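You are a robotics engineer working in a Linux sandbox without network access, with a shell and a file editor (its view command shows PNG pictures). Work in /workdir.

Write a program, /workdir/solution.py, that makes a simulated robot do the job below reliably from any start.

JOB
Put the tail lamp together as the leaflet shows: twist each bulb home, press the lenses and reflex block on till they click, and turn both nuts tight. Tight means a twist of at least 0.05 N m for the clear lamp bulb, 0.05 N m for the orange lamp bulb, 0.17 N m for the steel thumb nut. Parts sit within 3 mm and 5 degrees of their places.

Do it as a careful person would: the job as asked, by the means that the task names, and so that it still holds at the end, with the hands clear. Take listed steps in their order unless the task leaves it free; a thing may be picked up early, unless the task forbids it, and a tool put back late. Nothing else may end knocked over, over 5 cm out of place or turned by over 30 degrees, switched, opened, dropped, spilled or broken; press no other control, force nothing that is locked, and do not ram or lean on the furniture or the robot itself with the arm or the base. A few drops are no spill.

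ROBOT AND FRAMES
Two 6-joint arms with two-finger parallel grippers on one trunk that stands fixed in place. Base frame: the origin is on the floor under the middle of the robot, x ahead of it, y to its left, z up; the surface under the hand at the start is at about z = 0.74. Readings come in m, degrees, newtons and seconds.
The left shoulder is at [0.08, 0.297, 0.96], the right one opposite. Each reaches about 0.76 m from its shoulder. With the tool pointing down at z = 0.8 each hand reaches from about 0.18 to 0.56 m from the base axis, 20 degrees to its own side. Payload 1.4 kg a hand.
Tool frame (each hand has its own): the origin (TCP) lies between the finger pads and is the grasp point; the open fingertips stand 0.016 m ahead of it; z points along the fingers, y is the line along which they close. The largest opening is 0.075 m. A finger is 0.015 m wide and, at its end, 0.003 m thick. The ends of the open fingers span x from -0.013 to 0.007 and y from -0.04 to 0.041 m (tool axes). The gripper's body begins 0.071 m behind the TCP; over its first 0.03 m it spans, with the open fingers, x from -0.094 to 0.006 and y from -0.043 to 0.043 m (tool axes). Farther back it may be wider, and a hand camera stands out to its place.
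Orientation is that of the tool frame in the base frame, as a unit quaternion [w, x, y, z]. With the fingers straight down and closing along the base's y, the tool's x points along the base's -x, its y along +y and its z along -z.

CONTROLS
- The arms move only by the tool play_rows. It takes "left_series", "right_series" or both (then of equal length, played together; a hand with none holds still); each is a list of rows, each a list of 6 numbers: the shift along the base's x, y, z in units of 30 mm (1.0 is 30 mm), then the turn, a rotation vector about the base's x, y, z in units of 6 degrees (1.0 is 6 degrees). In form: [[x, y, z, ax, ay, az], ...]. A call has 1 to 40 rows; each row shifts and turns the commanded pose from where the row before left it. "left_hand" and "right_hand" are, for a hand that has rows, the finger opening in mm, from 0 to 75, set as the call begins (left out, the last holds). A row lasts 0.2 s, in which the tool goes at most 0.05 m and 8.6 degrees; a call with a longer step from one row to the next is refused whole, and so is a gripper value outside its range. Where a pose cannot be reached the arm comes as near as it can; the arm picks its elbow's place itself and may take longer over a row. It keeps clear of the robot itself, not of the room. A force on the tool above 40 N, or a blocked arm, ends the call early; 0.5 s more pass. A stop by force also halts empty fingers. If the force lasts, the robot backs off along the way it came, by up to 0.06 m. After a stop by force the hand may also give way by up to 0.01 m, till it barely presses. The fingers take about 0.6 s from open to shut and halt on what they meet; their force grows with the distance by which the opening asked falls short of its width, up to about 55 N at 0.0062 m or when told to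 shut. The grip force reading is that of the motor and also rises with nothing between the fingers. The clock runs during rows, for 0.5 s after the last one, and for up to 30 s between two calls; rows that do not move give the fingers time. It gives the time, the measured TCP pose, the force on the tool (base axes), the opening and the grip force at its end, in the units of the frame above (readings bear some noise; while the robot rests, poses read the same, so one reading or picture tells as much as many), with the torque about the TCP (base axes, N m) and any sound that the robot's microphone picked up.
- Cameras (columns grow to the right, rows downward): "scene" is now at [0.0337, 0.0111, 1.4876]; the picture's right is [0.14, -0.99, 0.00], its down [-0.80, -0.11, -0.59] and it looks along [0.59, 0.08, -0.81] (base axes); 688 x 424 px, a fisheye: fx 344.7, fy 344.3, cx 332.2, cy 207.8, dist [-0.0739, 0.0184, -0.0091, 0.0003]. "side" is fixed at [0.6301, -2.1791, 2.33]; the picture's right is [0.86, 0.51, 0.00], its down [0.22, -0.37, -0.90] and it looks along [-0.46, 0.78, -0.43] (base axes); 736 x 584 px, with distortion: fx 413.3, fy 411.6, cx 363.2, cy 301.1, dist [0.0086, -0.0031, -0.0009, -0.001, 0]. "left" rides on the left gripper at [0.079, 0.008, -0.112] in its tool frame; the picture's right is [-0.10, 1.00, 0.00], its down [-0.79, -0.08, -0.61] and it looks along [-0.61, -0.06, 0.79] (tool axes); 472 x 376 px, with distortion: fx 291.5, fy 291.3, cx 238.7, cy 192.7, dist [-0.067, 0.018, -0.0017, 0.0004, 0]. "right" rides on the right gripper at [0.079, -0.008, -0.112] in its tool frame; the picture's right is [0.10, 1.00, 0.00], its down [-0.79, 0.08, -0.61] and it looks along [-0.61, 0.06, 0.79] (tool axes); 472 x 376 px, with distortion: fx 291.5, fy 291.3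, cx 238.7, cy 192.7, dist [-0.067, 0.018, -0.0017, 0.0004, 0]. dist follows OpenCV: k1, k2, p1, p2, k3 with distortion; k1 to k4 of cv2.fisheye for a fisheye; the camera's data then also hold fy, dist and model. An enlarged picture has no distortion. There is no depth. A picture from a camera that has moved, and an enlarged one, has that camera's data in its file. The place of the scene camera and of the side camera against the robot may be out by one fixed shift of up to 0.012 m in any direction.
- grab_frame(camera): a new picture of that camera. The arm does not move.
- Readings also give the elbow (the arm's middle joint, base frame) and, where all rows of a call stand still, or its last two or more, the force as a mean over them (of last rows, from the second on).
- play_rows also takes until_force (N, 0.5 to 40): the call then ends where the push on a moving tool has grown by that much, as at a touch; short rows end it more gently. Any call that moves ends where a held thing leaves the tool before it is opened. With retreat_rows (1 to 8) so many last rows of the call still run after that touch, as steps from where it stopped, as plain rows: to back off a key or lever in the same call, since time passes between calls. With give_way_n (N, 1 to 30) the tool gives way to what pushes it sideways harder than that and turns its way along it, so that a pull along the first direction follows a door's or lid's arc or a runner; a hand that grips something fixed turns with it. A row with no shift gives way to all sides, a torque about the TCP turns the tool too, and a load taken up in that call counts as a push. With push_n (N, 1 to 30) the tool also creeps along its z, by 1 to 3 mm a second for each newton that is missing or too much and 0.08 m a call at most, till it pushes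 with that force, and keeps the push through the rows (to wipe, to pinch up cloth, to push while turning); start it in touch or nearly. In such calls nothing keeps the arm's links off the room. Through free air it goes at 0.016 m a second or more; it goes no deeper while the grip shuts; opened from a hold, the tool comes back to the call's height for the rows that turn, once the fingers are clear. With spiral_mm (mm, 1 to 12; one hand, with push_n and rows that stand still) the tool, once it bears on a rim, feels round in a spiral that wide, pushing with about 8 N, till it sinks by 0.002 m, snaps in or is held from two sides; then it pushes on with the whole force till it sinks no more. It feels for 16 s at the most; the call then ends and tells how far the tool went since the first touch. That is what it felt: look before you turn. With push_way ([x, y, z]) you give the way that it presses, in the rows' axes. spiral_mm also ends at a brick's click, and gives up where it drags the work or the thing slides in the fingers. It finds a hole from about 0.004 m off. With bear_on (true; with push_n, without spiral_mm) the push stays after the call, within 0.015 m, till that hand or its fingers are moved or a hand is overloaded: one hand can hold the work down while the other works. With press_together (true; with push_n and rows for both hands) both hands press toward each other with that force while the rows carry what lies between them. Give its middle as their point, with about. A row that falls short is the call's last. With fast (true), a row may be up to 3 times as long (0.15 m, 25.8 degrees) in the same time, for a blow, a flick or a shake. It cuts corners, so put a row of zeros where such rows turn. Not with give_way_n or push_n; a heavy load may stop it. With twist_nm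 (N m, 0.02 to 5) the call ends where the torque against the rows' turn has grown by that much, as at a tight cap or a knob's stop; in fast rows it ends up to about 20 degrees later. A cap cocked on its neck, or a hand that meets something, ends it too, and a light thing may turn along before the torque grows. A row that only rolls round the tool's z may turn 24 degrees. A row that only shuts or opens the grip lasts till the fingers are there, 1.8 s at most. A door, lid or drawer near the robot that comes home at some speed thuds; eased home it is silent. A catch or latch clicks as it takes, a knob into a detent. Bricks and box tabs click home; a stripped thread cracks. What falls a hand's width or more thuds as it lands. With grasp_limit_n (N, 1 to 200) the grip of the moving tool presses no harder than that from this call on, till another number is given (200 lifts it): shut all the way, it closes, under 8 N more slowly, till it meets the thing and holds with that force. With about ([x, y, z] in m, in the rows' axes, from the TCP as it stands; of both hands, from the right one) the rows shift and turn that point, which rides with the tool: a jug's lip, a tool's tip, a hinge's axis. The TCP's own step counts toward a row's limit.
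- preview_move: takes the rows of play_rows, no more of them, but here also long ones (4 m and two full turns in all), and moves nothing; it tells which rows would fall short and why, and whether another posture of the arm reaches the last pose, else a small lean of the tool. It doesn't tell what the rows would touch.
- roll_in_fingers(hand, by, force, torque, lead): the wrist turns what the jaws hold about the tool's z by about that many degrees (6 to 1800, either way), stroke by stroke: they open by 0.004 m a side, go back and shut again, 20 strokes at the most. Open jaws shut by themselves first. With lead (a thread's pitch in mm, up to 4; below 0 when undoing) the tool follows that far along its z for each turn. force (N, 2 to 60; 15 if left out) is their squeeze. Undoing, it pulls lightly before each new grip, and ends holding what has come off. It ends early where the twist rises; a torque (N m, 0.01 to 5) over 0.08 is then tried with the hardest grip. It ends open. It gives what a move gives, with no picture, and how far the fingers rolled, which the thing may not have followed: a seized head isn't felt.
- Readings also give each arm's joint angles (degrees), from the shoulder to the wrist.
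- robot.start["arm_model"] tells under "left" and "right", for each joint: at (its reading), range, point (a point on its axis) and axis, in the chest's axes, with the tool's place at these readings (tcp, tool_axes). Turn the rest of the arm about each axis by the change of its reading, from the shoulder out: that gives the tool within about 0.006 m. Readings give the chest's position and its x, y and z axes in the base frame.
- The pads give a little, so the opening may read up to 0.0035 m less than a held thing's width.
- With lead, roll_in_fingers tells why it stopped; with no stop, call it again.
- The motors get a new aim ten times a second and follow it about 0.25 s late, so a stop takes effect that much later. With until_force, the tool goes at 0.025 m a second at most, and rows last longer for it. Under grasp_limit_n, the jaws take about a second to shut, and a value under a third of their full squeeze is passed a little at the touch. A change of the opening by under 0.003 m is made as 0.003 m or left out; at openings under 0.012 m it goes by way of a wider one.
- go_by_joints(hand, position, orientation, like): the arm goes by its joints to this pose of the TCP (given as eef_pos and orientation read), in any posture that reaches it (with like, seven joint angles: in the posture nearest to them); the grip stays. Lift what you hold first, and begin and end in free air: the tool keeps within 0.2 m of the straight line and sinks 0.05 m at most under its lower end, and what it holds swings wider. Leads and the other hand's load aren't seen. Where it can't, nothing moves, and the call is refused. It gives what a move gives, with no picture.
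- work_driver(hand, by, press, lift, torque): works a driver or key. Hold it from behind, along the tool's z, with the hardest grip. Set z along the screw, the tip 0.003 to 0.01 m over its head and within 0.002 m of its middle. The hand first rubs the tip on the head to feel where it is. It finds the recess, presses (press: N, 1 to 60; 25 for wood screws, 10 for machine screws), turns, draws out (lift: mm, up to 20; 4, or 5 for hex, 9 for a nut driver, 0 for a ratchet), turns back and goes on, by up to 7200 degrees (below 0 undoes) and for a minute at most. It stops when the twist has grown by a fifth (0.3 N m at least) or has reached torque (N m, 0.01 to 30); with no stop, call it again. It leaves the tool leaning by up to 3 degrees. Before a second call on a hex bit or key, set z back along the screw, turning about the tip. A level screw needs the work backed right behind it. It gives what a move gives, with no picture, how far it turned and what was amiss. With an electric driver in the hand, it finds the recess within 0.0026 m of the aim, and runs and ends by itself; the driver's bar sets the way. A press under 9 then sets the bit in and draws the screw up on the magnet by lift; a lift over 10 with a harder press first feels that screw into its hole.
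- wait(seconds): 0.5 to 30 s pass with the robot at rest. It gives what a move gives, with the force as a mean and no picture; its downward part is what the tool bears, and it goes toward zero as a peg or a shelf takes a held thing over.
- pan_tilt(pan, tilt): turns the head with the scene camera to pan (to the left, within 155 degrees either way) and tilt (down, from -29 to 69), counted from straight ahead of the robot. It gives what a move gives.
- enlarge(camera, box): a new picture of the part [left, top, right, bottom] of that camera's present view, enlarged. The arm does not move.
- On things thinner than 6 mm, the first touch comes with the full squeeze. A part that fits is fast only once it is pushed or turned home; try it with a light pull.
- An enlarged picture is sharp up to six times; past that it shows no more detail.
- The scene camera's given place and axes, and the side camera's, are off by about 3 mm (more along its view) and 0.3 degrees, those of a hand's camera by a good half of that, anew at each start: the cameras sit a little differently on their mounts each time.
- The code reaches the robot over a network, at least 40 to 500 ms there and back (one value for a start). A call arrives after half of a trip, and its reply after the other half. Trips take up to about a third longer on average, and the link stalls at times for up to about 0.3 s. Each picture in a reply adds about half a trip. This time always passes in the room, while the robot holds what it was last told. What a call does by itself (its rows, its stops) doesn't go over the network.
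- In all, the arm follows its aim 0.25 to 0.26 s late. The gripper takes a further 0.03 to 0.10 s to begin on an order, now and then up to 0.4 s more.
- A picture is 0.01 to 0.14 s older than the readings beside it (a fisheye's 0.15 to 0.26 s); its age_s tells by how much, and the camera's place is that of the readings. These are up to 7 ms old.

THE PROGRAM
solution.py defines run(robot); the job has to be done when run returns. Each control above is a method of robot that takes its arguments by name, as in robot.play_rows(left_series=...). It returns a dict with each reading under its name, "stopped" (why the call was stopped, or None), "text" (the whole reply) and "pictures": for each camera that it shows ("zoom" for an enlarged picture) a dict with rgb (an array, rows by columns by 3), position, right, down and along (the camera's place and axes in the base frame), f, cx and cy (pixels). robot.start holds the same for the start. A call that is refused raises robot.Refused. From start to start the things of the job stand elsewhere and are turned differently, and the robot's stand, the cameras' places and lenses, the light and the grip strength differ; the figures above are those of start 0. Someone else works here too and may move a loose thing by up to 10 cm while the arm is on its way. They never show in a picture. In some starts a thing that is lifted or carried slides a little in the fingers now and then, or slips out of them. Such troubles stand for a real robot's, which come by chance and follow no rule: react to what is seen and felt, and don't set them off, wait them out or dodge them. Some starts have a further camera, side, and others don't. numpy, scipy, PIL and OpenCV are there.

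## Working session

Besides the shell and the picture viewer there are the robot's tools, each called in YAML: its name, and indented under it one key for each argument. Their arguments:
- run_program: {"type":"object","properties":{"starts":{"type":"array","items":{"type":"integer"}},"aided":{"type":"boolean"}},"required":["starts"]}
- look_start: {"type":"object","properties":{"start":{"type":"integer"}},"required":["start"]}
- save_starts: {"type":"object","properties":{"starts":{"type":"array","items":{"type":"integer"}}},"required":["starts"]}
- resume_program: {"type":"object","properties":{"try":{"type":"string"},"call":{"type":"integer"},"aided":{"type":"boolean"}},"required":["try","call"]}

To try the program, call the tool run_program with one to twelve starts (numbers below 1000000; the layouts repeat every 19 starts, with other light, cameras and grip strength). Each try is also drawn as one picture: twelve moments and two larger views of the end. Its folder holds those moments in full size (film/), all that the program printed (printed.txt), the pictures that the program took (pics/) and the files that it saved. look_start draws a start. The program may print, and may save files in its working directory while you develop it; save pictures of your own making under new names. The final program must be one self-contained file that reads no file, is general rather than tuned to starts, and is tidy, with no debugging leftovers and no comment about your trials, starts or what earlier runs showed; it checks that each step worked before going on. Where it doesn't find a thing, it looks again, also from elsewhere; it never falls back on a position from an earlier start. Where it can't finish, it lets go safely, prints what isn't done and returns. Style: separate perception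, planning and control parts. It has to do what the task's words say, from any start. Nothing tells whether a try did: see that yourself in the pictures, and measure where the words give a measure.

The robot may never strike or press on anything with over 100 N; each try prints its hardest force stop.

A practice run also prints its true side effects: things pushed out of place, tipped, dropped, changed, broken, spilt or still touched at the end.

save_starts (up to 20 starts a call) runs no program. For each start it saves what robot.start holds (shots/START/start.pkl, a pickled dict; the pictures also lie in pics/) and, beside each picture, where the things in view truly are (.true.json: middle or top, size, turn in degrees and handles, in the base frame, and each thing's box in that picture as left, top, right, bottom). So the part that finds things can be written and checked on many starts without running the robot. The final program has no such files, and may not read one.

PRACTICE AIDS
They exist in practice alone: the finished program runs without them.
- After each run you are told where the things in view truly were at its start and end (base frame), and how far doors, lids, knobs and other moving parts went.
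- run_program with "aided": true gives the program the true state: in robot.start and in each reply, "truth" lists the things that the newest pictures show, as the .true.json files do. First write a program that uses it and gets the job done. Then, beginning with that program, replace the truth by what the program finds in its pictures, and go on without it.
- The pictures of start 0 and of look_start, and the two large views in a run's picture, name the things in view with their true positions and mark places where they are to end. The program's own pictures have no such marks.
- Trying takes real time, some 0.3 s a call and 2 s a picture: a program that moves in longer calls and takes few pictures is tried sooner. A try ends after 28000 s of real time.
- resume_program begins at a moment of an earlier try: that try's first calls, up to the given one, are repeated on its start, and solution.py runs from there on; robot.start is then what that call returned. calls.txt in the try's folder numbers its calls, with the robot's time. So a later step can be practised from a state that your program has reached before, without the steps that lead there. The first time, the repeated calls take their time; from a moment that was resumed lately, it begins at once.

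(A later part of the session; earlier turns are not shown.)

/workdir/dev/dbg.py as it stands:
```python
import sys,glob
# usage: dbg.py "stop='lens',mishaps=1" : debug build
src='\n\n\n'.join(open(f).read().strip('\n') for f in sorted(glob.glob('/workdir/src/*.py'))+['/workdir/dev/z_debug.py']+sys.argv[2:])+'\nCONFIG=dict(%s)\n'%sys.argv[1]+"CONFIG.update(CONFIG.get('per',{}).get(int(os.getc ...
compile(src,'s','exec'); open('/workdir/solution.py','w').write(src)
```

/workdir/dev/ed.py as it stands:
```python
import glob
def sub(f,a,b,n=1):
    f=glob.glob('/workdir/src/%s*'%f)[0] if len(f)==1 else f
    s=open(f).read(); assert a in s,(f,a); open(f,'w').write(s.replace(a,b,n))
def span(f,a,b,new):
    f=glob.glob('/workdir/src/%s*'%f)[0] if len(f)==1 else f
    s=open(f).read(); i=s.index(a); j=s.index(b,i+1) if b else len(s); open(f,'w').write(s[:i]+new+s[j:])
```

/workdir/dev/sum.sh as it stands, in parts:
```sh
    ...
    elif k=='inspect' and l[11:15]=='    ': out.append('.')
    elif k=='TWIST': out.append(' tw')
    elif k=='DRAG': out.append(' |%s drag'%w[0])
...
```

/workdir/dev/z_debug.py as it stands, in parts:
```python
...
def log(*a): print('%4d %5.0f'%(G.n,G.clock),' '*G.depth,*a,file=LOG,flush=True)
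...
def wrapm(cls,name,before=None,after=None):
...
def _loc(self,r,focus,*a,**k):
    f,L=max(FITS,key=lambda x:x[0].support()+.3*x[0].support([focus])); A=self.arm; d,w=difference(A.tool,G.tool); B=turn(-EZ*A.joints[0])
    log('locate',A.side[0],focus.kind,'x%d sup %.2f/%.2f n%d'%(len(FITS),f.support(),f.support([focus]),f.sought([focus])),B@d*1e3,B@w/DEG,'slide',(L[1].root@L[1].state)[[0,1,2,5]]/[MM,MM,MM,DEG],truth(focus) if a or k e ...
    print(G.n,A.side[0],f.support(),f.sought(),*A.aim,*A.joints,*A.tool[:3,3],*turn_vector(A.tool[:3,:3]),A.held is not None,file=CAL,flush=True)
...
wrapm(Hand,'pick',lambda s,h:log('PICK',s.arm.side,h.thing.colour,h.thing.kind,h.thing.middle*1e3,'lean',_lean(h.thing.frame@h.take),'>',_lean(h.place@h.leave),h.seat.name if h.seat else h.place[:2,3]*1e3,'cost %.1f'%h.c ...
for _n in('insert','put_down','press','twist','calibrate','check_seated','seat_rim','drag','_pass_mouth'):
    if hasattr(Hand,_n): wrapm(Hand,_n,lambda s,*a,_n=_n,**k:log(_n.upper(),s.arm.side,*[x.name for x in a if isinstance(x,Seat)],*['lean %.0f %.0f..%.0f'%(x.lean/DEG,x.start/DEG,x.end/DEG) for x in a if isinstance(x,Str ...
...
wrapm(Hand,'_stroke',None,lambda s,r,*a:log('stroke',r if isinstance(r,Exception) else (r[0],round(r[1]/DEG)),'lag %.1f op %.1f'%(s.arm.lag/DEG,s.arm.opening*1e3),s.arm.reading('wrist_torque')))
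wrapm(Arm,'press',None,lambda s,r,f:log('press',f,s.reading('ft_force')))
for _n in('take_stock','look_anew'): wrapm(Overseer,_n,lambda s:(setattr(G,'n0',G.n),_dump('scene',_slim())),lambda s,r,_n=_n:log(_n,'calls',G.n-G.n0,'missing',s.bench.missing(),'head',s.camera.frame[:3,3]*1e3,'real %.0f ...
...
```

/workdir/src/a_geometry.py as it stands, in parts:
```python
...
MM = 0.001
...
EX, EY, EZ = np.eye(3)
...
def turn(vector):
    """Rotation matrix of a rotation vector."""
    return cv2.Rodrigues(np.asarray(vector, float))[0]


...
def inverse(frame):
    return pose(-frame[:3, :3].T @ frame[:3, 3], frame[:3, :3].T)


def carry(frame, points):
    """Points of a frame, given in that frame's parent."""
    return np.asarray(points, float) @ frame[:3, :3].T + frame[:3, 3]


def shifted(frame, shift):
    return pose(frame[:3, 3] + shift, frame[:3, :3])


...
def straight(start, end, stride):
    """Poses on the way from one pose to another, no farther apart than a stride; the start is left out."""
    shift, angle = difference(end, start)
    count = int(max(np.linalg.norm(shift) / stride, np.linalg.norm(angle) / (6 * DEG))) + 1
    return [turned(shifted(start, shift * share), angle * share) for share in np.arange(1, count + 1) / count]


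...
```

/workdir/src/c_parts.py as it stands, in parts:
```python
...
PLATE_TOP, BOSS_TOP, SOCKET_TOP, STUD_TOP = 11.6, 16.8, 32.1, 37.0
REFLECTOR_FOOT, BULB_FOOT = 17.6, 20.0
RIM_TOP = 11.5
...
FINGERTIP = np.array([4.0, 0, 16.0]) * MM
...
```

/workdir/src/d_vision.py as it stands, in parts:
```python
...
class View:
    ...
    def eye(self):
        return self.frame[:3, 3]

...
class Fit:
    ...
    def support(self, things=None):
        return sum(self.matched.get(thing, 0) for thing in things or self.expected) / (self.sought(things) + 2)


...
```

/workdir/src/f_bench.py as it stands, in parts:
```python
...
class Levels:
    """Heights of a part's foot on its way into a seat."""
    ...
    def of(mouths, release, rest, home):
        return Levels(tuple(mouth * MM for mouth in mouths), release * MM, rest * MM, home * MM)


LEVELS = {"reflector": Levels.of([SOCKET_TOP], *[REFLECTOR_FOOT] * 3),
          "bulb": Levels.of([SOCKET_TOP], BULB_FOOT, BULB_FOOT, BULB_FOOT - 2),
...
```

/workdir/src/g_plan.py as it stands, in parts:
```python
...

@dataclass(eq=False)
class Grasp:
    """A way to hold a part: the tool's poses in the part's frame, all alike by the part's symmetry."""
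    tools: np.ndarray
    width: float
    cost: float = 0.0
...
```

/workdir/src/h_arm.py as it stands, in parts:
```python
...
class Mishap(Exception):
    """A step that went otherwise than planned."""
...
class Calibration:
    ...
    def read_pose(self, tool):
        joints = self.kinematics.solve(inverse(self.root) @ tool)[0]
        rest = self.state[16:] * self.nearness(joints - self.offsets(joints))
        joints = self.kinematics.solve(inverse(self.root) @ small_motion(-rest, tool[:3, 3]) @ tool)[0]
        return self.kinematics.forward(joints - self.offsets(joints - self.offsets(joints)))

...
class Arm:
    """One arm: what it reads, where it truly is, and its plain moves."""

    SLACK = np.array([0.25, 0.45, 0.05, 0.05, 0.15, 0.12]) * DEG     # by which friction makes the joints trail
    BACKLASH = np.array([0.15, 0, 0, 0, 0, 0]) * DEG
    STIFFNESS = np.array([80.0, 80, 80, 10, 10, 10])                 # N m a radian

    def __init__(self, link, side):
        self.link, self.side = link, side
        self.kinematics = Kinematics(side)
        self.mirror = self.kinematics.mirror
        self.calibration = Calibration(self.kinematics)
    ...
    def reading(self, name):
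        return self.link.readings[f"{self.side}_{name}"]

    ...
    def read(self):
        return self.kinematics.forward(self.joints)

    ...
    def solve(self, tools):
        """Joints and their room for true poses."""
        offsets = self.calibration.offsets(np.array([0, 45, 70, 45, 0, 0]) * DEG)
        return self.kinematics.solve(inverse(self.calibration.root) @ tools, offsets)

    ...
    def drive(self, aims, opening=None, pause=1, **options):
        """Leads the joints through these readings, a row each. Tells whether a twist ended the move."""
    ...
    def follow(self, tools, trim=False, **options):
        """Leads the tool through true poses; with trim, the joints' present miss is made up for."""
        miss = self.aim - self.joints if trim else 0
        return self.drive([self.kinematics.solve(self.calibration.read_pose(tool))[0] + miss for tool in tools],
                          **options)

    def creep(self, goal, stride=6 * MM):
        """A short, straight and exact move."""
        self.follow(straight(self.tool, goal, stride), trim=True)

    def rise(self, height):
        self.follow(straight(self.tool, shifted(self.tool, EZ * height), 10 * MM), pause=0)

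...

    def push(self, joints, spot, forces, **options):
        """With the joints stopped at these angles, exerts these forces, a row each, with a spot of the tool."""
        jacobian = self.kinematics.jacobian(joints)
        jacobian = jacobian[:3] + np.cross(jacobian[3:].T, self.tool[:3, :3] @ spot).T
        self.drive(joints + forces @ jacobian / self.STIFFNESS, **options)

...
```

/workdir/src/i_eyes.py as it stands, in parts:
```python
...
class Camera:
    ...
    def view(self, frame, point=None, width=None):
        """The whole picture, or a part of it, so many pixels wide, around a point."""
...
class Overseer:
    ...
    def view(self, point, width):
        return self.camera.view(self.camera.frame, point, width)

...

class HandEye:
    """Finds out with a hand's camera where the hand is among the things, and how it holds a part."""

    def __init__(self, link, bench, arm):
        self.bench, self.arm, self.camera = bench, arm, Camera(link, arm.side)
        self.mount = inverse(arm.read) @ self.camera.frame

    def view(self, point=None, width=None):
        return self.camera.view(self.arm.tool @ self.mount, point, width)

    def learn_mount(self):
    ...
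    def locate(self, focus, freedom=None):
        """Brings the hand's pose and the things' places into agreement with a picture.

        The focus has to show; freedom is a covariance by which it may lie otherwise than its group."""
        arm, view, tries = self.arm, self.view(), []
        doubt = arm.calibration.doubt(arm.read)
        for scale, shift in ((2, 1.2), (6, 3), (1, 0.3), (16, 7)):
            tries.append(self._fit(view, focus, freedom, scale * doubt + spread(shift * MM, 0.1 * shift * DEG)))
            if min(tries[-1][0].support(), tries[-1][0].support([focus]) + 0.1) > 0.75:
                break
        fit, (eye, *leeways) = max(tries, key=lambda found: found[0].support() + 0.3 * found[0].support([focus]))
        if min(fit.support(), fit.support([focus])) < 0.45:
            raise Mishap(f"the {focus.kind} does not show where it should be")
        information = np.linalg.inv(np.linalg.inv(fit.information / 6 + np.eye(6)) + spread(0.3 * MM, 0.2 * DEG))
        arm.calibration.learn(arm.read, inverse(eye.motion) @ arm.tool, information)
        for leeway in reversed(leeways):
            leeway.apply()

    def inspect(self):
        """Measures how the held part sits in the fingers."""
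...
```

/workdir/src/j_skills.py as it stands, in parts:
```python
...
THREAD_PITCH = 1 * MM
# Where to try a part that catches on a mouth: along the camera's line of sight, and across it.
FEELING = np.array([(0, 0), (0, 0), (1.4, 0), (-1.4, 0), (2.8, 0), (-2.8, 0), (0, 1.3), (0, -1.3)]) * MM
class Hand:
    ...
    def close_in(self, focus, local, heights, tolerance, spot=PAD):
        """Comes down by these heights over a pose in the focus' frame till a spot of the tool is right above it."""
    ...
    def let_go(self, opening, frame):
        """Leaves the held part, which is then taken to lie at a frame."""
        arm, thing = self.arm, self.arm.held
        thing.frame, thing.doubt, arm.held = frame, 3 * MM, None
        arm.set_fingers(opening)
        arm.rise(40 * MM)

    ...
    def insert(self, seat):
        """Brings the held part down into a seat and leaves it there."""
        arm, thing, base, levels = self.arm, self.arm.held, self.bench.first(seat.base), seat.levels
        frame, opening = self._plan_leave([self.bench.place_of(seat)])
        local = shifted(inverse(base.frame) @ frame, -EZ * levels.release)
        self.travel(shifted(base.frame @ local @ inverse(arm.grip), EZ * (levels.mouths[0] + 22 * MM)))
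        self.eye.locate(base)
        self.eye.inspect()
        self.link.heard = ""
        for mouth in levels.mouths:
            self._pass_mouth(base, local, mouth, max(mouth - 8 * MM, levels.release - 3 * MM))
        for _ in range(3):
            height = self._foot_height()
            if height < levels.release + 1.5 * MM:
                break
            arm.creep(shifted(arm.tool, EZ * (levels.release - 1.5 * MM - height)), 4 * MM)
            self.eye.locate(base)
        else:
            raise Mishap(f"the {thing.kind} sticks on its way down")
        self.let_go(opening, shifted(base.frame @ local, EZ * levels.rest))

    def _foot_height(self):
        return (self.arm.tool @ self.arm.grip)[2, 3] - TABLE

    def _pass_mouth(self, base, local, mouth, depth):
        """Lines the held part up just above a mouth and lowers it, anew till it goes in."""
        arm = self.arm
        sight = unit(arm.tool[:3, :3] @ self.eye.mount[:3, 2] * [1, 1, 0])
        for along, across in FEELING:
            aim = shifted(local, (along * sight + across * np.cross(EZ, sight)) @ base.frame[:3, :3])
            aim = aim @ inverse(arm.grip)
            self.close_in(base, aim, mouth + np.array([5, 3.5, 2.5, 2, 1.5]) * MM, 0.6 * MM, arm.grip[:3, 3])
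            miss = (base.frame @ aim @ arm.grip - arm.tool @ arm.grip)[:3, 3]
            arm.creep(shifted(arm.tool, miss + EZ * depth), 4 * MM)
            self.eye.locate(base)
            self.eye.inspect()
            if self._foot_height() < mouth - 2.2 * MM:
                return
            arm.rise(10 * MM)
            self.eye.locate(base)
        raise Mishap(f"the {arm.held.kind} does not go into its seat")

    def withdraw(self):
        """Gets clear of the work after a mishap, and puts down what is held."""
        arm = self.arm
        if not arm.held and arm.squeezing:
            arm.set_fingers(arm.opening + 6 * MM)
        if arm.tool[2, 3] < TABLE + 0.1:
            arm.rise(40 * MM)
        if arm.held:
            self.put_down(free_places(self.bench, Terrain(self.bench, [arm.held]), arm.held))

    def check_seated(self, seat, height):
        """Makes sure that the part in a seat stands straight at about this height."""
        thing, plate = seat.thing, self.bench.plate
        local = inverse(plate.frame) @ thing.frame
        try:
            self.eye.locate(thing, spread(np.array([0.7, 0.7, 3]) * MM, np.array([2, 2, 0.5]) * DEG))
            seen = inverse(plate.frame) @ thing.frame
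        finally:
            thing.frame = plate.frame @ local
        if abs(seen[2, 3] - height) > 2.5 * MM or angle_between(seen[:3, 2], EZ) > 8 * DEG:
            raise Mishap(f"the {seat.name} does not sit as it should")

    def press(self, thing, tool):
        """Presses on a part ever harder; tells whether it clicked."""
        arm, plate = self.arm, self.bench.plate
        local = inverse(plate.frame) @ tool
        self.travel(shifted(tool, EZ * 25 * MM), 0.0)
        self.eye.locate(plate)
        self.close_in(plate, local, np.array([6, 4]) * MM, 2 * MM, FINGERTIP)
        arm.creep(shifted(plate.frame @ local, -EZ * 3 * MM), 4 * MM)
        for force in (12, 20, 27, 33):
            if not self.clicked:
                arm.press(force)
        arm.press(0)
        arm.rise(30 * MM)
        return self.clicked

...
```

View /workdir/view/a.png

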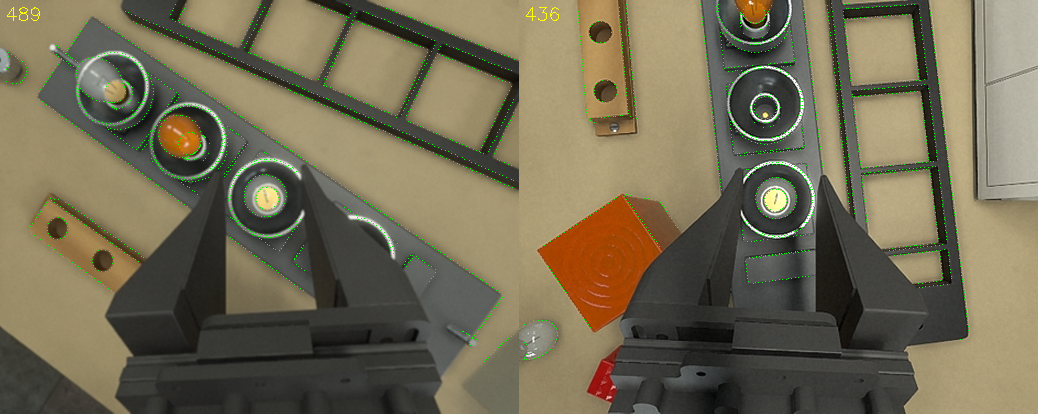

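```bash
cd /workdir && cat > /tmp/e.py <<'E'
exec(open('/workdir/dev/ed.py').read())
span('h','    def push(self',None,'''    def push(self, tool, spot, forces, pause=1):
        """With the tool stopped at this pose, exerts these forces, a row each, with a spot of it."""
        joints = self.kinematics.solve(self.calibration.read_pose(tool))[0]
        jacobian = self.kinematics.jacobian(joints)
        jacobian = jacobian[:3] + np.cross(jacobian[3:].T, tool[:3, :3] @ spot).T
        self.drive(joints + forces @ jacobian / self.STIFFNESS, pause=pause)
''')
sub('h','[0.25, 0.45, 0.05, 0.05, 0.15, 0.12]','[0.25, 0.42, 0.15, 0.12, 0.18, 0.16]')
sub('i','''        arm, view, tries = self.arm, self.view(), []
        doubt''','''        arm, view, tries = self.arm, self.view(), []
        sought = self.bench.lamp if focus is self.bench.plate else [focus]
        doubt''')
sub('i',"tries[-1][0].support([focus]) + 0.1)","tries[-1][0].support(sought) + 0.1)")
sub('i',"0.3 * found[0].support([focus]))","0.3 * found[0].support(sought))")
sub('i',"fit.support([focus])) < 0.45","fit.support(sought)) < 0.45")
span('f','LEVELS = {','\n\n\n@dataclass(eq=False)\nclass Seat','''LEVELS = {"reflector": Levels.of([SOCKET_TOP + 1.5], *[REFLECTOR_FOOT] * 3),
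          "bulb": Levels.of([SOCKET_TOP], BULB_FOOT, BULB_FOOT, BULB_FOOT - 2),
          "lens": Levels.of([REFLECTOR_FOOT + 23, BOSS_TOP + 1.2], PLATE_TOP + 1.5, PLATE_TOP + 1.5, PLATE_TOP),
          "block": Levels.of([BOSS_TOP + 1.2], PLATE_TOP + 1.5, PLATE_TOP + 1.5, PLATE_TOP),
          "rim": Levels.of([PLATE_TOP + 58], PLATE_TOP + 29, PLATE_TOP, PLATE_TOP),
          "nut": Levels.of([STUD_TOP + 1.3], STUD_TOP - 6, STUD_TOP - 6, PLATE_TOP + RIM_TOP + 0.5)}''')
span('j','# Where to try a part','\n\nclass Hand','''STIR_FORCE = {"reflector": 2.0, "bulb": 1.2, "lens": 2.0, "block": 2.0, "nut": 1.4, "rim": 2.0}
''')
span('j','        for mouth in levels.mouths:','    def withdraw','''        for mouth in levels.mouths:
            self._pass_mouth(base, shifted(local, EZ * mouth))
        for beyond in np.array([2, 6, 12, 20]) * MM:
            miss = self._miss(base, shifted(local, EZ * levels.release))
            if miss[2] < 1.8 * MM:
                break
            goal = shifted(base.frame @ local, np.r_[miss[:2] / 2, levels.release - beyond]) @ inverse(arm.grip)
            arm.follow(straight(arm.tool, goal, 4 * MM))
            self.eye.locate(base)
        else:
            raise Mishap(f"the {thing.kind} sticks on its way down")
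        arm.follow([arm.tool], pause=0)
        self.let_go(opening, shifted(base.frame @ local, EZ * levels.rest))

    def _miss(self, base, local):
        """How far the held part's foot is from a pose in the base's frame."""
        return (self.arm.tool @ self.arm.grip - base.frame @ local)[:3, 3]

    def _pass_mouth(self, base, local):
        """Lines the held part up just above a mouth and works it in, anew till that succeeds."""
        arm = self.arm

        def inside():
            self.eye.locate(base)
            self.eye.inspect()
            miss = self._miss(base, local)
            return miss[2] < -2.6 * MM and np.linalg.norm(miss[:2]) < 4.5 * MM

        for _ in range(5):
            self.close_in(base, local @ inverse(arm.grip), np.array([5, 3.5, 2.5, 2]) * MM, 1 * MM, arm.grip[:3, 3])
            arm.creep(shifted(arm.tool, -self._miss(base, local) - EZ * 5.5 * MM), 3 * MM)
            if inside():
                return
            self._stir(base, local)
            if inside():
                return
            arm.rise(10 * MM)
            self.eye.locate(base)
        raise Mishap(f"the {arm.held.kind} does not go into its seat")

    def _stir(self, base, local):
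        """Bears lightly on a mouth and feels round in growing circles till the part sinks or slides away."""
        arm = self.arm
        tool, foot = base.frame @ local @ inverse(arm.grip), arm.grip[:3, 3]
        angles = np.arange(10) * np.pi / 4
        for aside in np.geomspace(0.45, STIR_FORCE[arm.held.kind], 6):
            angles += 10 * np.pi / 4
            arm.push(tool, foot, aside * np.column_stack([np.cos(angles), np.sin(angles), 0 * angles])
                     - (1.7 + aside) * EZ, pause=0)
            miss = self._miss(base, local)
            if miss[2] < -3.5 * MM or np.linalg.norm(miss[:2]) > 4 * MM:
                break
        else:
            arm.push(tool, foot, np.outer([3.5, 4.5, 5], -EZ))
        arm.push(tool, foot, np.outer([2], -EZ), pause=0)

''')
sub('j','if abs(seen[2, 3] - height) > 2.5 * MM or','if seen[2, 3] > height + 3 * MM or')
sub('j','stands straight at about this height','stands straight, and no higher than this')
span('j','        for force in (12, 20, 27, 33):','        arm.rise(30','''        for forces in itertools.pairwise((1, 14, 21, 28, 34)):
            if not self.clicked:
                arm.push(arm.tool, FINGERTIP, np.outer(np.linspace(*forces, 5)[1:], -EZ), pause=3)
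        arm.push(arm.tool, FINGERTIP, np.outer([10, 5, 2, 0], -EZ))
''')
d='/workdir/dev/z_debug.py'
sub(d,"wrapm(Arm,'press',None,lambda s,r,f:log('press',f,s.reading('ft_force')))","wrapm(Arm,'push',None,lambda s,r,t,spot,f,**k:log('press' if f[-1][2]<-9 else 'push',np.array(f[-1]),turn(-EZ*s.joints[0])@(carry(s.tool,spot)-carry(t,spot))*1e3,s.reading('ft_force')))")
sub(d,"'_pass_mouth'):","'_pass_mouth','_stir'):")
sub(d,"f,L=max(FITS,key=lambda x:x[0].support()+.3*x[0].support([focus]))","fo=self.bench.lamp if focus is self.bench.plate else [focus]; f,L=max(FITS,key=lambda x:x[0].support()+.3*x[0].support(fo))")
sub(d,"f.support([focus]),f.sought([focus])","f.support(fo),f.sought(fo)")
sub('/workdir/dev/sum.sh',"    elif k=='TWIST'","    elif k=='_STIR': out.append('s')\n    elif k=='TWIST'")
E
python /tmp/e.py && python dev/dbg.py "stop='nut',mishaps=4,per={20:dict(skip=['reflector','bulb']),21:dict(skip=['reflector','bulb']),24:dict(skip=['reflector','bulb'])}"
```

```text
(no output)
```

run_program:
  starts: [19,20,21,24]
  aided: true

```text
start 19: the program ran to its end; ended at 1394 s after 924 calls; force stops 0; side effects: none; picture: runs/028_start19/film.png
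truly, at the start (base frame, m): lamp back plate middle [0.54, 0.065, 0.758], turned -90.0 degrees; lamp reflector middle [0.374, 0.387, 0.751], turned -94.0 degrees; lamp reflector middle [0.382, 0.281, 0.751], turned 2.0 degrees; lamp reflector middle [0.58, 0.351, 0.751], turned 130.0 degrees; lamp reflector middle [0.343, 0.119, 0.751], turned -39.0 degrees; lamp rim middle [0.659, 0.056, 0.746], turned -82.0 degrees; clear lamp bulb middle [0.438, -0.174, 0.751], turned -147.0 degrees; orange lamp bulb middle [0.38, 0.033, 0.751], turned -90.0 degrees; clear lamp bulb middle [0.69, 0.289, 0.751], turned 56.0 degrees; clear lamp bulb middle [0.452, 0.425, 0.751], turned 146.0 degrees; red lens middle [0.418, -0.258, 0.769], turned 64.0 degrees; orange lens middle [0.538, -0.288, 0.769], turned 67.0 degrees; clear lens middle [0.522, -0.169, 0.769], turned 79.0 degrees; red lens middle [0.648, -0.198, 0.769], turned -168.0 degrees; red reflex block middle [0.389, -0.07, 0.753], turned -144.0 degrees; steel thumb nut middle [0.512, 0.292, 0.748], turned -28.0 degrees
truly, at the end (base frame, m): lamp back plate middle [0.537, 0.074, 0.758], turned -95.0 degrees; lamp reflector middle [0.541, 0.122, 0.769], turned -131.0 degrees; lamp reflector middle [0.547, 0.185, 0.769], turned -11.0 degrees; lamp reflector middle [0.535, 0.057, 0.769], turned 66.0 degrees; lamp reflector middle [0.53, -0.006, 0.769], turned -68.0 degrees; lamp rim middle [0.537, 0.073, 0.758], turned -95.0 degrees; clear lamp bulb middle [0.547, 0.185, 0.782], turned -2.0 degrees; orange lamp bulb middle [0.541, 0.121, 0.782], turned 2.0 degrees; clear lamp bulb middle [0.53, -0.006, 0.782], turned 167.0 degrees; clear lamp bulb middle [0.536, 0.058, 0.782], turned 154.0 degrees; red lens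 middle [0.53, -0.006, 0.781], turned 85.0 degrees; orange lens middle [0.541, 0.121, 0.781], turned 175.0 degrees; clear lens middle [0.536, 0.058, 0.782], turned 175.0 degrees; red lens middle [0.547, 0.185, 0.782], turned -95.0 degrees; red reflex block middle [0.526, -0.053, 0.765], turned -95.0 degrees; steel thumb nut middle [0.512, 0.292, 0.748], turned -28.0 degrees
Mishap: the lens does not go into its seat.
Mishap: the lens does not sit in the fingers as it should.
Mishap: a pose is out of reach.

start 20: the program ran to its end; ended at 537 s after 341 calls; force stops 0; side effects: none; picture: runs/028_start20/film.png
truly, at the start (base frame, m): lamp back plate middle [0.532, -0.021, 0.758], turned -90.0 degrees; lamp reflector middle [0.373, 0.093, 0.751], turned -57.0 degrees; lamp reflector middle [0.419, 0.292, 0.751], turned 114.0 degrees; lamp reflector middle [0.672, 0.253, 0.751], turned 114.0 degrees; lamp rim middle [0.638, 0.011, 0.746], turned -93.0 degrees; clear lamp bulb middle [0.451, -0.212, 0.751], turned 155.0 degrees; orange lamp bulb middle [0.371, -0.205, 0.751], turned -162.0 degrees; clear lamp bulb middle [0.376, 0.198, 0.751], turned -174.0 degrees; clear lamp bulb middle [0.503, 0.285, 0.751], turned -98.0 degrees; red lens middle [0.604, -0.344, 0.769], turned -19.0 degrees; orange lens middle [0.456, -0.29, 0.769], turned -86.0 degrees; clear lens middle [0.446, -0.416, 0.769], turned 56.0 degrees; red lens middle [0.659, -0.254, 0.769], turned 102.0 degrees; red reflex block middle [0.402, -0.092, 0.753], turned 118.0 degrees; steel thumb nut middle [0.538, 0.224, 0.748], turned -67.0 degrees; steel thumb nut middle [0.464, 0.231, 0.748], turned -175.0 degrees
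truly, at the end (base frame, m): lamp back plate middle [0.531, -0.021, 0.758], turned -90.0 degrees; lamp reflector middle [0.373, 0.093, 0.751], turned -57.0 degrees; lamp reflector middle [0.419, 0.292, 0.751], turned 114.0 degrees; lamp reflector middle [0.672, 0.253, 0.751], turned 114.0 degrees; lamp reflector middle [0.687, 0.399, 0.751], turned 96.0 degrees; lamp rim middle [0.638, 0.011, 0.746], turned -93.0 degrees; clear lamp bulb middle [0.451, -0.212, 0.751], turned 155.0 degrees; orange lamp bulb middle [0.371, -0.205, 0.751], turned -162.0 degrees; clear lamp bulb middle [0.376, 0.198, 0.751], turned -174.0 degrees; clear lamp bulb middle [0.503, 0.285, 0.751], turned -98.0 degrees; red lens middle [0.531, -0.101, 0.781], turned 0.0 degrees; orange lens middle [0.531, 0.027, 0.781], turned -90.0 degrees; clear lens middle [0.531, -0.037, 0.781], turned 180.0 degrees; red lens middle [0.532, 0.091, 0.781], turned 90.0 degrees; red reflex block middle [0.531, -0.148, 0.765], turned -91.0 degrees; steel thumb nut middle [0.538, 0.224, 0.748], turned -67.0 degrees
Mishap: the rim does not show where it should be.
Mishap: the rim does not show where it should be.
Mishap: the rim does not show where it should be.

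start 21: the program ran to its end; ended at 497 s after 314 calls; force stops 0; side effects: none; picture: runs/028_start21/film.png
truly, at the start (base frame, m): lamp back plate middle [0.545, -0.119, 0.758], turned -89.0 degrees; lamp reflector middle [0.657, 0.176, 0.751], turned 0.0 degrees; lamp reflector middle [0.389, 0.147, 0.751], turned 49.0 degrees; lamp reflector middle [0.58, 0.21, 0.751], turned 64.0 degrees; lamp reflector middle [0.44, 0.242, 0.751], turned 97.0 degrees; lamp rim middle [0.643, -0.134, 0.746], turned -90.0 degrees; clear lamp bulb middle [0.358, -0.284, 0.751], turned -131.0 degrees; orange lamp bulb middle [0.469, -0.085, 0.751], turned 128.0 degrees; clear lamp bulb middle [0.353, -0.066, 0.751], turned -142.0 degrees; clear lamp bulb middle [0.371, -0.15, 0.751], turned -65.0 degrees; red lens middle [0.504, -0.399, 0.769], turned -27.0 degrees; orange lens middle [0.445, -0.227, 0.769], turned -151.0 degrees; clear lens middle [0.41, -0.424, 0.769], turned 116.0 degrees; red lens middle [0.602, -0.416, 0.769], turned -174.0 degrees; red reflex block middle [0.438, -0.319, 0.753], turned 60.0 degrees; steel thumb nut middle [0.572, 0.322, 0.748], turned -30.0 degrees
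truly, at the end (base frame, m): lamp back plate middle [0.545, -0.119, 0.758], turned -89.0 degrees; lamp reflector middle [0.657, 0.176, 0.751], turned 0.0 degrees; lamp reflector middle [0.389, 0.147, 0.751], turned 49.0 degrees; lamp reflector middle [0.58, 0.21, 0.751], turned 64.0 degrees; lamp reflector middle [0.44, 0.242, 0.751], turned 97.0 degrees; lamp rim middle [0.545, -0.119, 0.758], turned -89.0 degrees; clear lamp bulb middle [0.358, -0.284, 0.751], turned -131.0 degrees; orange lamp bulb middle [0.469, -0.085, 0.751], turned 128.0 degrees; clear lamp bulb middle [0.353, -0.066, 0.751], turned -142.0 degrees; clear lamp bulb middle [0.371, -0.15, 0.751], turned -65.0 degrees; red lens middle [0.546, -0.199, 0.781], turned 1.0 degrees; orange lens middle [0.544, -0.071, 0.781], turned -179.0 degrees; clear lens middle [0.545, -0.135, 0.781], turned 91.0 degrees; red lens middle [0.544, -0.007, 0.781], turned -179.0 degrees; red reflex block middle [0.546, -0.246, 0.765], turned -89.0 degrees; steel thumb nut middle [0.572, 0.322, 0.748], turned -30.0 degrees
Mishap: the lens does not show where it should be.

start 24: the program ran to its end; ended at 601 s after 402 calls; force stops 0; side effects: none; picture: runs/028_start24/film.png
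truly, at the start (base frame, m): lamp back plate middle [0.543, 0.058, 0.758], turned -92.0 degrees; lamp reflector middle [0.423, 0.367, 0.751], turned -100.0 degrees; lamp reflector middle [0.374, 0.24, 0.751], turned -98.0 degrees; lamp reflector middle [0.566, 0.383, 0.751], turned 176.0 degrees; lamp reflector middle [0.668, 0.443, 0.751], turned -16.0 degrees; lamp rim middle [0.677, 0.058, 0.746], turned -97.0 degrees; clear lamp bulb middle [0.679, 0.315, 0.751], turned 139.0 degrees; orange lamp bulb middle [0.454, 0.238, 0.751], turned -90.0 degrees; clear lamp bulb middle [0.43, -0.03, 0.751], turned 146.0 degrees; clear lamp bulb middle [0.368, 0.153, 0.751], turned 162.0 degrees; orange lens middle [0.46, -0.183, 0.769], turned -96.0 degrees; clear lens middle [0.436, -0.315, 0.769], turned 92.0 degrees; red lens middle [0.645, -0.407, 0.769], turned 4.0 degrees; red reflex block middle [0.431, -0.105, 0.753], turned 106.0 degrees; steel thumb nut middle [0.498, 0.382, 0.748], turned 48.0 degrees
truly, at the end (base frame, m): lamp back plate middle [0.543, 0.058, 0.758], turned -92.0 degrees; lamp reflector middle [0.423, 0.367, 0.751], turned -100.0 degrees; lamp reflector middle [0.374, 0.24, 0.751], turned -98.0 degrees; lamp reflector middle [0.566, 0.383, 0.751], turned 176.0 degrees; lamp reflector middle [0.668, 0.443, 0.751], turned -16.0 degrees; lamp rim middle [0.543, 0.058, 0.758], turned -92.0 degrees; clear lamp bulb middle [0.679, 0.315, 0.751], turned 139.0 degrees; orange lamp bulb middle [0.454, 0.238, 0.751], turned -90.0 degrees; clear lamp bulb middle [0.43, -0.03, 0.751], turned 146.0 degrees; clear lamp bulb middle [0.368, 0.153, 0.751], turned 162.0 degrees; red lens middle [0.54, -0.022, 0.781], turned -92.0 degrees; orange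 lens middle [0.545, 0.106, 0.781], turned 178.0 degrees; clear lens middle [0.543, 0.042, 0.781], turned 178.0 degrees; red lens middle [0.547, 0.17, 0.781], turned -2.0 degrees; red reflex block middle [0.539, -0.069, 0.765], turned -92.0 degrees; steel thumb nut middle [0.498, 0.382, 0.748], turned 48.0 degrees
```

```bash
cd /workdir && dev/sum.sh 028
```

```text
== 028_start19
 |31 Lref 20>20 m.s. |67 Lref 20>20 m. |95 Rref 25>25 m.s. |130 Lref 30>30 m.s. |166 Lbul 40>-40 m.s. twT |222 Lbul 45>-35 m.s. twT |278 Lbul 40>-40 m. twT |328 Lbul 45>-35 m.s. twT |388 Rlen 30>30 m. m.s.!p |445 Rlen 45>45 m. m.s.!p |499 Rlen 35>35t |517 Llen 30>30 m. m.!p |565 Rlen 10>10t |583 Llen 30>30 m. m.s..s..s..s..s. **708 the lens does not go into its seat** F:nut missnut |724 Llen 45>45 m.s. **760 the lens does not sit in the fingers as it should**(762 ['left hand out of reach, approached as) **762 a pose is out of reach** F:len |775 Llen 25>25 m. m.(809 pop, pop)!p |822 Rblo 45>45 m.s.!p |870 Rrim 50>50 m.s..s.
END 924 t=1393 undone 2 real 1404 cpu 71
== 028_start20
 |31 Rlen 30>30 m. m.s.!p |78 Rlen 40>40 m. m.s.!p |128 Rlen 40>40 m. m.s.p!p |188 Rlen 50>50 m. m.s.!p |253 Rblo -5>-5 m.s.!p |293 Rrim 40>40 **303 the rim does not show where it should be** |307 Rrim 40>40t **315 the rim does not show where it should be** |319 Rrim 40>40t **327 the rim does not show where it should be** |331 Rrim 40>40t **341 the rim does not show where it should be**
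END 341 t=536 undone 3 real 432 cpu 30
== 028_start21
 |31 Rlen 15>15 m. m.p!p |75 Rlen 25>25 m. m.s.!p |128 Rlen -10>-10 m. m.p!p |180 Rlen 45>45 **182 the lens does not show where it should be** F:len |193 Rlen 40>40 m. m.p!p |243 Rblo -5>-5 m.s.!p |283 Rrim 25>25 m.
END 314 t=497 undone 2 real 412 cpu 25
== 028_start24
 |31 Rlen 35>35 m. m.s.p!p |91 Rlen 50>50 m.s.. m.s..s..p!p |191 Llen 50>50 m. m.s.p!p |246 Rlen 35>35t |266 Llen 40>40 m. m.s.p!p |325 Rblo -15>-15 m.s.!p |369 Rrim 40>40 m.s.
END 402 t=601 undone 2 real 526 cpu 28
```

```bash
cd /workdir && dev/lg 028:19 583 660 'PICK|inspect|STIR|PASS|push'; dev/lg 028:19 724 815 'PICK|inspect|STIR|PASS|!!|MIS'; dev/lg 028:20 293 316
```

```text
583 PICK left orange lens [400.6 -141.3 768.9] lean 30 > 30 TURN lens cost 6.4 q [-50.2 57.9 62.6 32. -12.4 21.5]
599 inspect lens x1 sup 0.85 [0. 0.1 0.4] [-0.1 -0.3 -0.2] op 57.5 T[226.8 -125.7 48.] tilt 0 est[229. -125.5 48.] 
602 inspect lens x1 sup 0.84 [0.4 0.1 -0.5] [0.1 0.4 0.1] op 57.5 T[-51. -2.5 87.] tilt 1 est[-51.8 -2.1 86.2] 
602 _PASS_MOUTH left
611 inspect lens x1 sup 0.82 [-0.3 -0.1 0.4] [-0.2 -0.2 -0.1] op 57.5 T[-47.2 -0.1 64.] tilt 0 est[-47.4 0.9 63.4] 
611 _PASS_MOUTH left
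620 inspect lens x1 sup 0.84 [2.2 0.1 3.5] [-0.2 -1.1 0.3] op 57.2 T[-48.1 -1.2 45.] tilt 1 est[-47.8 -0.6 44.7] 
620 _STIR left
621 push [-0.3 0.3 -2.1] [-1.5 0.1 -2.1] [7.7, -3.2, 3.2]
622 push [-0.4 -0.4 -2.3] [-1.2 -2.8 -2.1] [-1.9, 1.2, 0.8]
623 push [0.6 -0.6 -2.5] [-0.6 0.4 -1.9] [0.2, -0.7, 1.4]
624 push [0.8 0.8 -2.8] [-1.1 3.3 -2.4] [0.5, -1.6, 4.8]
625 push [-1. 1. -3.2] [-1.8 1.1 -2.7] [2.8, -1.6, 4.3]
626 push [-1.4 -1.4 -3.7] [-1.6 -3.7 -2.2] [8.4, -0.1, 2.9]
627 push [-0. -0. -2.] [-0.6 -0.1 -1.6] [0.6, -1.2, 1.1]
629 inspect lens x1 sup 0.86 [0.1 -0. -0.1] [0. 0.1 0.1] op 57.2 T[-48.1 -1.2 45.] tilt 1 est[-48.1 -0.9 44.6] 
638 inspect lens x1 sup 0.91 [-0. 0. 0.] [0. -0.1 -0.1] op 57.2 T[-48.2 -0.2 45.] tilt 0 est[-47.5 -0.3 44.3] 
638 _STIR left
639 push [-0.3 0.3 -2.1] [-1.5 -0.8 -2.4] [0.8, 0.7, 3.6]
640 push [-0.4 -0.4 -2.3] [-1.4 -2.9 -2.5] [-4.2, 0.8, 0.0]
641 push [0.6 -0.6 -2.5] [-1.1 0.3 -2.5] [-4.5, 0.4, 1.1]
642 push [0.8 0.8 -2.8] [-1.3 2.6 -2.6] [-2.3, -1.2, 3.4]
643 push [-1. 1. -3.2] [-1.9 1. -2.7] [4.8, -1.6, 4.9]
644 push [-1.4 -1.4 -3.7] [-1.7 -3.8 -2.3] [3.5, -0.9, 1.1]
645 push [-0. -0. -2.] [-1.1 1.5 -2.5] [-6.4, 0.5, 2.0]
647 inspect lens x1 sup 0.87 [0.1 -0.1 -0.1] [0. 0.1 0.1] op 57.2 T[-49.1 -1.3 45.] tilt 1 est[-48.3 -1. 44.8] 
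658 inspect lens x1 sup 0.92 [-0. 0. 0.1] [0. -0. -0.] op 57.2 T[-48.3 0.8 45.] tilt 1 est[-47.5 0.4 44.6] 
658 _STIR left
659 push [-0.3 0.3 -2.1] [-1.2 0.4 -2.9] [0.7, 0.5, 4.0]
660 push [-0.4 -0.4 -2.3] [-1.2 -1.5 -2.6] [-4.3, 1.8, 1.3]
724 PICK left orange lens [479.8 263.2 768.9] lean 45 > 45 TURN lens cost 7.1 q [0.8 26.7 128.2 -14.9 -21.7 23.4]
739 inspect lens x1 sup 0.91 [-0.4 -0.2 -0.] [0.1 0. -0.1] op 57.5 T[-182.4 -83.2 50.] tilt 0 est[-181.9 -81.1 50.5] 
742 inspect lens x1 sup 0.90 [0.4 -0.1 -0.7] [0.1 1.1 -0.1] op 57.5 T[-55.4 2.2 99.] tilt 1 est[-54.2 2.3 99.1] 
742 _PASS_MOUTH left
753 inspect lens x2 sup 0.68 [7.3 -1.1 -15.9] [-0.2 30.5 -1.3] op 57.5 T[-45.4 2.1 85.] tilt 26 est[-48.9 1.7 85.3] 
753 _STIR left
760 inspect lens x2 sup 0.45 [0. 0. 0.] [0. 0. 0.] op 57.5 T[-50.2 -0.4 57.] tilt 1 est[-48.5 -7. 59.7] FAIL
760 MISHAP the lens does not sit in the fingers as it should
762 !! ['left hand out of reach, approached as far as the arm can: row 6 (row 6: joint 4 at its end (1 is at the shoulder); short by 0.014 m and 3.0 degrees)']
762 MISHAP a pose is out of reach
775 PICK left orange lens [612.9 296.4 768.9] lean 25 > 25 TURN lens cost 8.7 q [0.3 61.1 55.8 40. -8.5 18.7]
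788 inspect lens x1 sup 0.89 [0.1 -0.2 0.5] [0. -0.2 0.1] op 57.5 T[-223.8 45.7 53.] tilt 0 est[-225.3 45.2 54.1] 
791 inspect lens x1 sup 0.83 [-0.4 0.2 0.5] [0.2 -0.3 0.3] op 57.5 T[-46.8 -4.1 93.] tilt 1 est[-47.3 -3.7 91.9] 
791 _PASS_MOUTH left
798 inspect lens x1 sup 0.80 [-0.3 -0. 0.1] [-0.2 -0.3 -0.2] op 57.5 T[-48.2 -0.2 63.] tilt 1 est[-48.7 0.2 62.6] 
798 _PASS_MOUTH left
805 inspect lens x1 sup 0.86 [0.4 0.1 -0.2] [-0.3 0.3 0.1] op 57.5 T[-47.2 -0.1 45.] tilt 0 est[-48.1 0.8 44.] 
809 !! pop, pop []
293 take_stock calls 2 missing [] head [39.7 1.8 1472.4] real 371 cpu 23
293 PICK right grey rim [652.1 15.9 745.8] lean 40 > 40 lamp rim cost 4.6 q [17.3 61.8 70.7 10. -12.5 15.8]
295 locate r rim x1 sup 0.95/0.98 n124 [0.1 -1.3 -0.4] [-0.2 -0.1 0.1] slide [-0.5 -0.3 0. 0.1] 
297 locate r rim x1 sup 0.94/0.98 n91 [0.7 -0.1 -0.] [0.5 -0.3 -0.1] slide [0.4 0.3 0. -0.] 
297 close_in -> [0.5 -0.9 24.7] [0.3 -0.1 -0.1]
299 locate r rim x1 sup 0.87/0.78 n7 [-1.4 -0.2 1.3] [-0.1 -0.1 0.2] slide [-0. -0.3 0. 0.] 
301 locate r rim x1 sup 0.86/0.85 n11 [-0.1 1.4 0.1] [-0.1 -0.1 0.] slide [-0. -0.3 0. 0.] 
303 locate r rim x4 sup 0.81/0.33 n1 [0. 0. 0.] [0. 0. 0.] slide [0. 0.1 0. 0.] FAIL
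303 close_in -> [1. -0.3 0.5] [0.2 -0.3 0.1]
303 MISHAP the rim does not show where it should be
307 take_stock calls 2 missing [] head [39.7 1.8 1472.4] real 388 cpu 24
307 PICK right grey rim [652.1 15.9 745.8] lean 40 > 40 [560. -340.] cost 12.0 q [17.3 61.9 70.6 10. -12.5 15.8]
309 locate r rim x1 sup 0.93/0.98 n124 [1.2 -1. 0.] [0.2 -0. 0.] slide [-0.4 -0.3 0. 0.] 
311 locate r rim x1 sup 0.96/0.98 n97 [0.2 -2. -1.2] [0.1 0.1 -0.2] slide [0.4 0.7 0. 0.1] 
311 close_in -> [0.6 -1. 28.] [0.5 0.3 -0.]
313 locate r rim x3 sup 0.88/0.67 n4 [0.2 -0. -0.2] [-0.1 0.1 0.1] slide [0. 0. 0. 0.] 
315 locate r rim x4 sup 0.89/0.00 n0 [0. 0. 0.] [0. 0. 0.] slide [0. 0. 0. 0.] FAIL
315 close_in -> [-0.2 -0.6 -1.3] [-0.1 -0.2 -0.2]
315 MISHAP the rim does not show where it should be
```

```bash
cd /workdir && dev/lg 028:19 611 620; dev/lg 028:19 805 821; dev/lg 028:24 91 185 'PICK|inspect|STIR|PASS|!!|MIS|CHECK|locate r lens'; for s in 19 20 21 24; do grep -A1 CHECK_SEATED runs/028_start$s/log.txt | grep -E "locate . (lens|block|rim)" | sed -E 's/.*locate . (\w+).*(T\[.*)/\1 \2/; s/ +/ /g'; done
```

```text
611 inspect lens x1 sup 0.82 [-0.3 -0.1 0.4] [-0.2 -0.2 -0.1] op 57.5 T[-47.2 -0.1 64.] tilt 0 est[-47.4 0.9 63.4] 
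611 _PASS_MOUTH left
613 locate l plate x1 sup 0.82/0.82 n397 [0.9 -0.5 -0.1] [0.2 0.1 0.1] slide [0.2 -0.3 0. -0.3] 
615 locate l plate x4 sup 0.75/0.74 n404 [0.8 -1.1 0.1] [0.1 0.1 0.2] slide [0.5 -0.7 0. -0.2] 
617 locate l plate x1 sup 0.80/0.80 n382 [0.4 -0. 0.2] [0.1 0. -0.] slide [0.1 -0.3 0. 0.] 
617 close_in -> [-0.4 -0.4 2.] [0.1 0.2 0.]
619 locate l plate x1 sup 0.79/0.78 n377 [0. -0.2 0.] [-0. 0.1 -0.] slide [0.1 -0.2 0. 0.] 
620 inspect lens x1 sup 0.84 [2.2 0.1 3.5] [-0.2 -1.1 0.3] op 57.2 T[-48.1 -1.2 45.] tilt 1 est[-47.8 -0.6 44.7] 
620 _STIR left
805 inspect lens x1 sup 0.86 [0.4 0.1 -0.2] [-0.3 0.3 0.1] op 57.5 T[-47.2 -0.1 45.] tilt 0 est[-48.1 0.8 44.] 
807 locate l plate x1 sup 0.78/0.77 n422 [0.4 0. -0.1] [0.1 0. 0.] slide [0.1 -0.2 0. -0.] 
809 !! pop, pop []
810 CHECK_SEATED left TURN lens
811 locate l lens x1 sup 0.86/0.97 n122 [-0.2 0.3 -0.1] [-0.2 -0. 0.1] slide [0.4 -0. -0.9 -0.1] T[-48.2 -0.2 42.] tilt 0 est[-48. -0.2 41.1] 
811 PRESS left
813 locate l plate x1 sup 0.85/0.81 n526 [-0.5 -0.1 -0.4] [0. -0.2 -0.1] slide [-0.5 0.5 0. 0.1] 
815 locate l plate x1 sup 0.80/0.78 n585 [0.2 -0.2 -0.] [-0.1 -0.1 -0.] slide [-0. 0.1 0. 0.] 
815 close_in -> [-0.9 -0.2 3.6] [0. 0.1 -0.2]
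817 !! snap []
817 press [-0. -0. -14.] [-2.4 0.7 -3.3] [1.6, -0.9, 13.7]
818 push [-0. -0. -0.] [2.1 -0.5 2.6] [0.3, 0.8, 0.2]
91 PICK right clear lens [446.5 -313.2 768.9] lean 50 > 50 BACK lens cost 6.2 q [-3.8 18. 148.7 -36.1 4.6 -3.8]
93 locate r lens x1 sup 0.95/0.98 n108 [1.6 -1.8 0.6] [-0. -0. -0.2] slide [-0.2 0. 0. -0.] 
95 locate r lens x1 sup 0.92/0.88 n134 [-0.8 1.5 -0.] [-0. -0.1 0.1] slide [0.6 0.3 0. -0.3] 
97 locate r lens x1 sup 0.89/0.88 n137 [0.2 -0. -0.2] [-0.1 -0. -0.1] slide [0. 0.1 0. -0.2] 
99 locate r lens x1 sup 0.84/0.77 n170 [0.1 -0. -0.5] [0.2 0.1 -0.] slide [-0.1 -0. 0. -0.5] 
102 inspect lens x1 sup 0.90 [0.3 0. 0.5] [-0. 1.3 -0.] op 57.4 T[376.6 -95.9 52.] tilt 0 est[377. -95. 51.9] 
105 inspect lens x1 sup 0.79 [-0.1 -0.1 0.2] [-0. -2.7 0.2] op 57.4 T[19.1 -1.3 91.] tilt 1 est[19.2 -1.1 90.2] 
105 _PASS_MOUTH right
116 inspect lens x2 sup 0.66 [-1. -0. -0.6] [0.3 -0.1 -0.2] op 57.4 T[18. 0.6 67.] tilt 1 est[16.9 0.5 67.3] 
116 _STIR right
120 inspect lens x2 sup 0.71 [0.7 -0.2 1.2] [0.3 -1.6 -0.4] op 57.4 T[19.3 -7.3 58.] tilt 4 est[18. -6.6 56.4] 
133 inspect lens x2 sup 0.62 [0. -0. -0.7] [0.2 1.8 -0.1] op 57.4 T[18.1 -1.4 63.] tilt 3 est[17.2 -0.9 61.7] 
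133 _PASS_MOUTH right
138 inspect lens x2 sup 0.56 [-1.2 0.5 2.4] [-0.1 -8.5 0.1] op 57.4 T[15. 0.5 46.] tilt 1 est[12.8 0.4 44.1] 
138 _STIR right
142 inspect lens x2 sup 0.67 [1.4 -0.4 -2.1] [-0.3 8. 0.4] op 57.4 T[11. 0.4 46.] tilt 9 est[10.7 0.8 44.5] 
155 inspect lens x2 sup 0.58 [-1.8 0.1 1.] [-0.3 -9.7 0.1] op 57.4 T[15. -0.5 45.] tilt 1 est[13.5 0.1 44.9] 
155 _STIR right
159 inspect lens x2 sup 0.60 [1.7 -0.1 -1.7] [0.1 10.5 -0.] op 57.4 T[10. 0.3 46.] tilt 10 est[10.2 0.8 45.4] 
172 inspect lens x2 sup 0.55 [4.7 2.6 12.7] [0.1 10.9 0.4] op 57.4 T[16. 0.6 45.] tilt 1 est[9.7 -1.9 31.9] 
175 CHECK_SEATED right BACK lens
176 locate r lens x1 sup 0.90/0.91 n85 [-0.4 0.4 -0.] [0. 0. 0.1] slide [0.1 -0.4 -0.2 -0.] T[16. 0.6 42.] tilt 0 est[16.9 0.2 41.7] 
lens T[80.4 -1. 42. ] tilt 0 est[80. 0.3 41.7] 
lens T[16.1 -0.6 42. ] tilt 0 est[16.8 0.2 41.8] 
lens T[-111.4 0.3 42. ] tilt 0 est[-112.2 0.6 41.9] 
lens T[-48.2 -0.2 42. ] tilt 0 est[-48. -0.2 41.1] 
block T[127.5 0.1 26. ] tilt 0 est[127.8 -0.1 25.3] 
rim T[ 1. 0.1 18. ] tilt 0 est[ 0.5 0.3 17.8] 
lens T[80. 0. 42.] tilt 0 est[79.9 0.5 42. ] 
lens T[-48. 0. 42.] tilt 0 est[-47.8 0.7 41.7] 
lens T[16. 0. 42.] tilt 0 est[16.6 0.1 41.8] 
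lens T[-112. 1. 42.] tilt 0 est[-111.7 0.6 42. ] 
block T[127. 0. 26.] tilt 0 est[127.2 -0.1 26.5] 
lens T[80. -1.4 42. ] tilt 0 est[79.9 0. 42.1] 
lens T[-48. -0.2 42. ] tilt 0 est[-47.7 1.1 42.9] 
lens T[16. -0.3 42. ] tilt 0 est[16. -0.2 42.1] 
lens T[-112. -0. 42.] tilt 0 est[-111.9 0.3 42.6] 
block T[127. -1.2 26. ] tilt 0 est[127.1 0.2 26.2] 
rim T[ 0. 0. 18.] tilt 0 est[-0.1 0.1 17.6] 
lens T[80.1 -0.2 42. ] tilt 0 est[79.9 0.6 41.7] 
lens T[16. 0.6 42. ] tilt 0 est[16.9 0.2 41.7] 
lens T[-48. 0.3 42. ] tilt 0 est[-47.7 0. 42.2] 
lens T[-112.1 0.1 42. ] tilt 0 est[-111.5 -0. 41.9] 
block T[127.1 0.4 26. ] tilt 0 est[127.2 0.1 27.3] 
rim T[-0. 0. 18.] tilt 0 est[-0.1 -0.1 17.3] 
```

```bash
cd /workdir && python dev/replay.py 028:24 105 138 172 028:19 807 620 028:20 303
```

```text
303 the rim does not show where it should be
```

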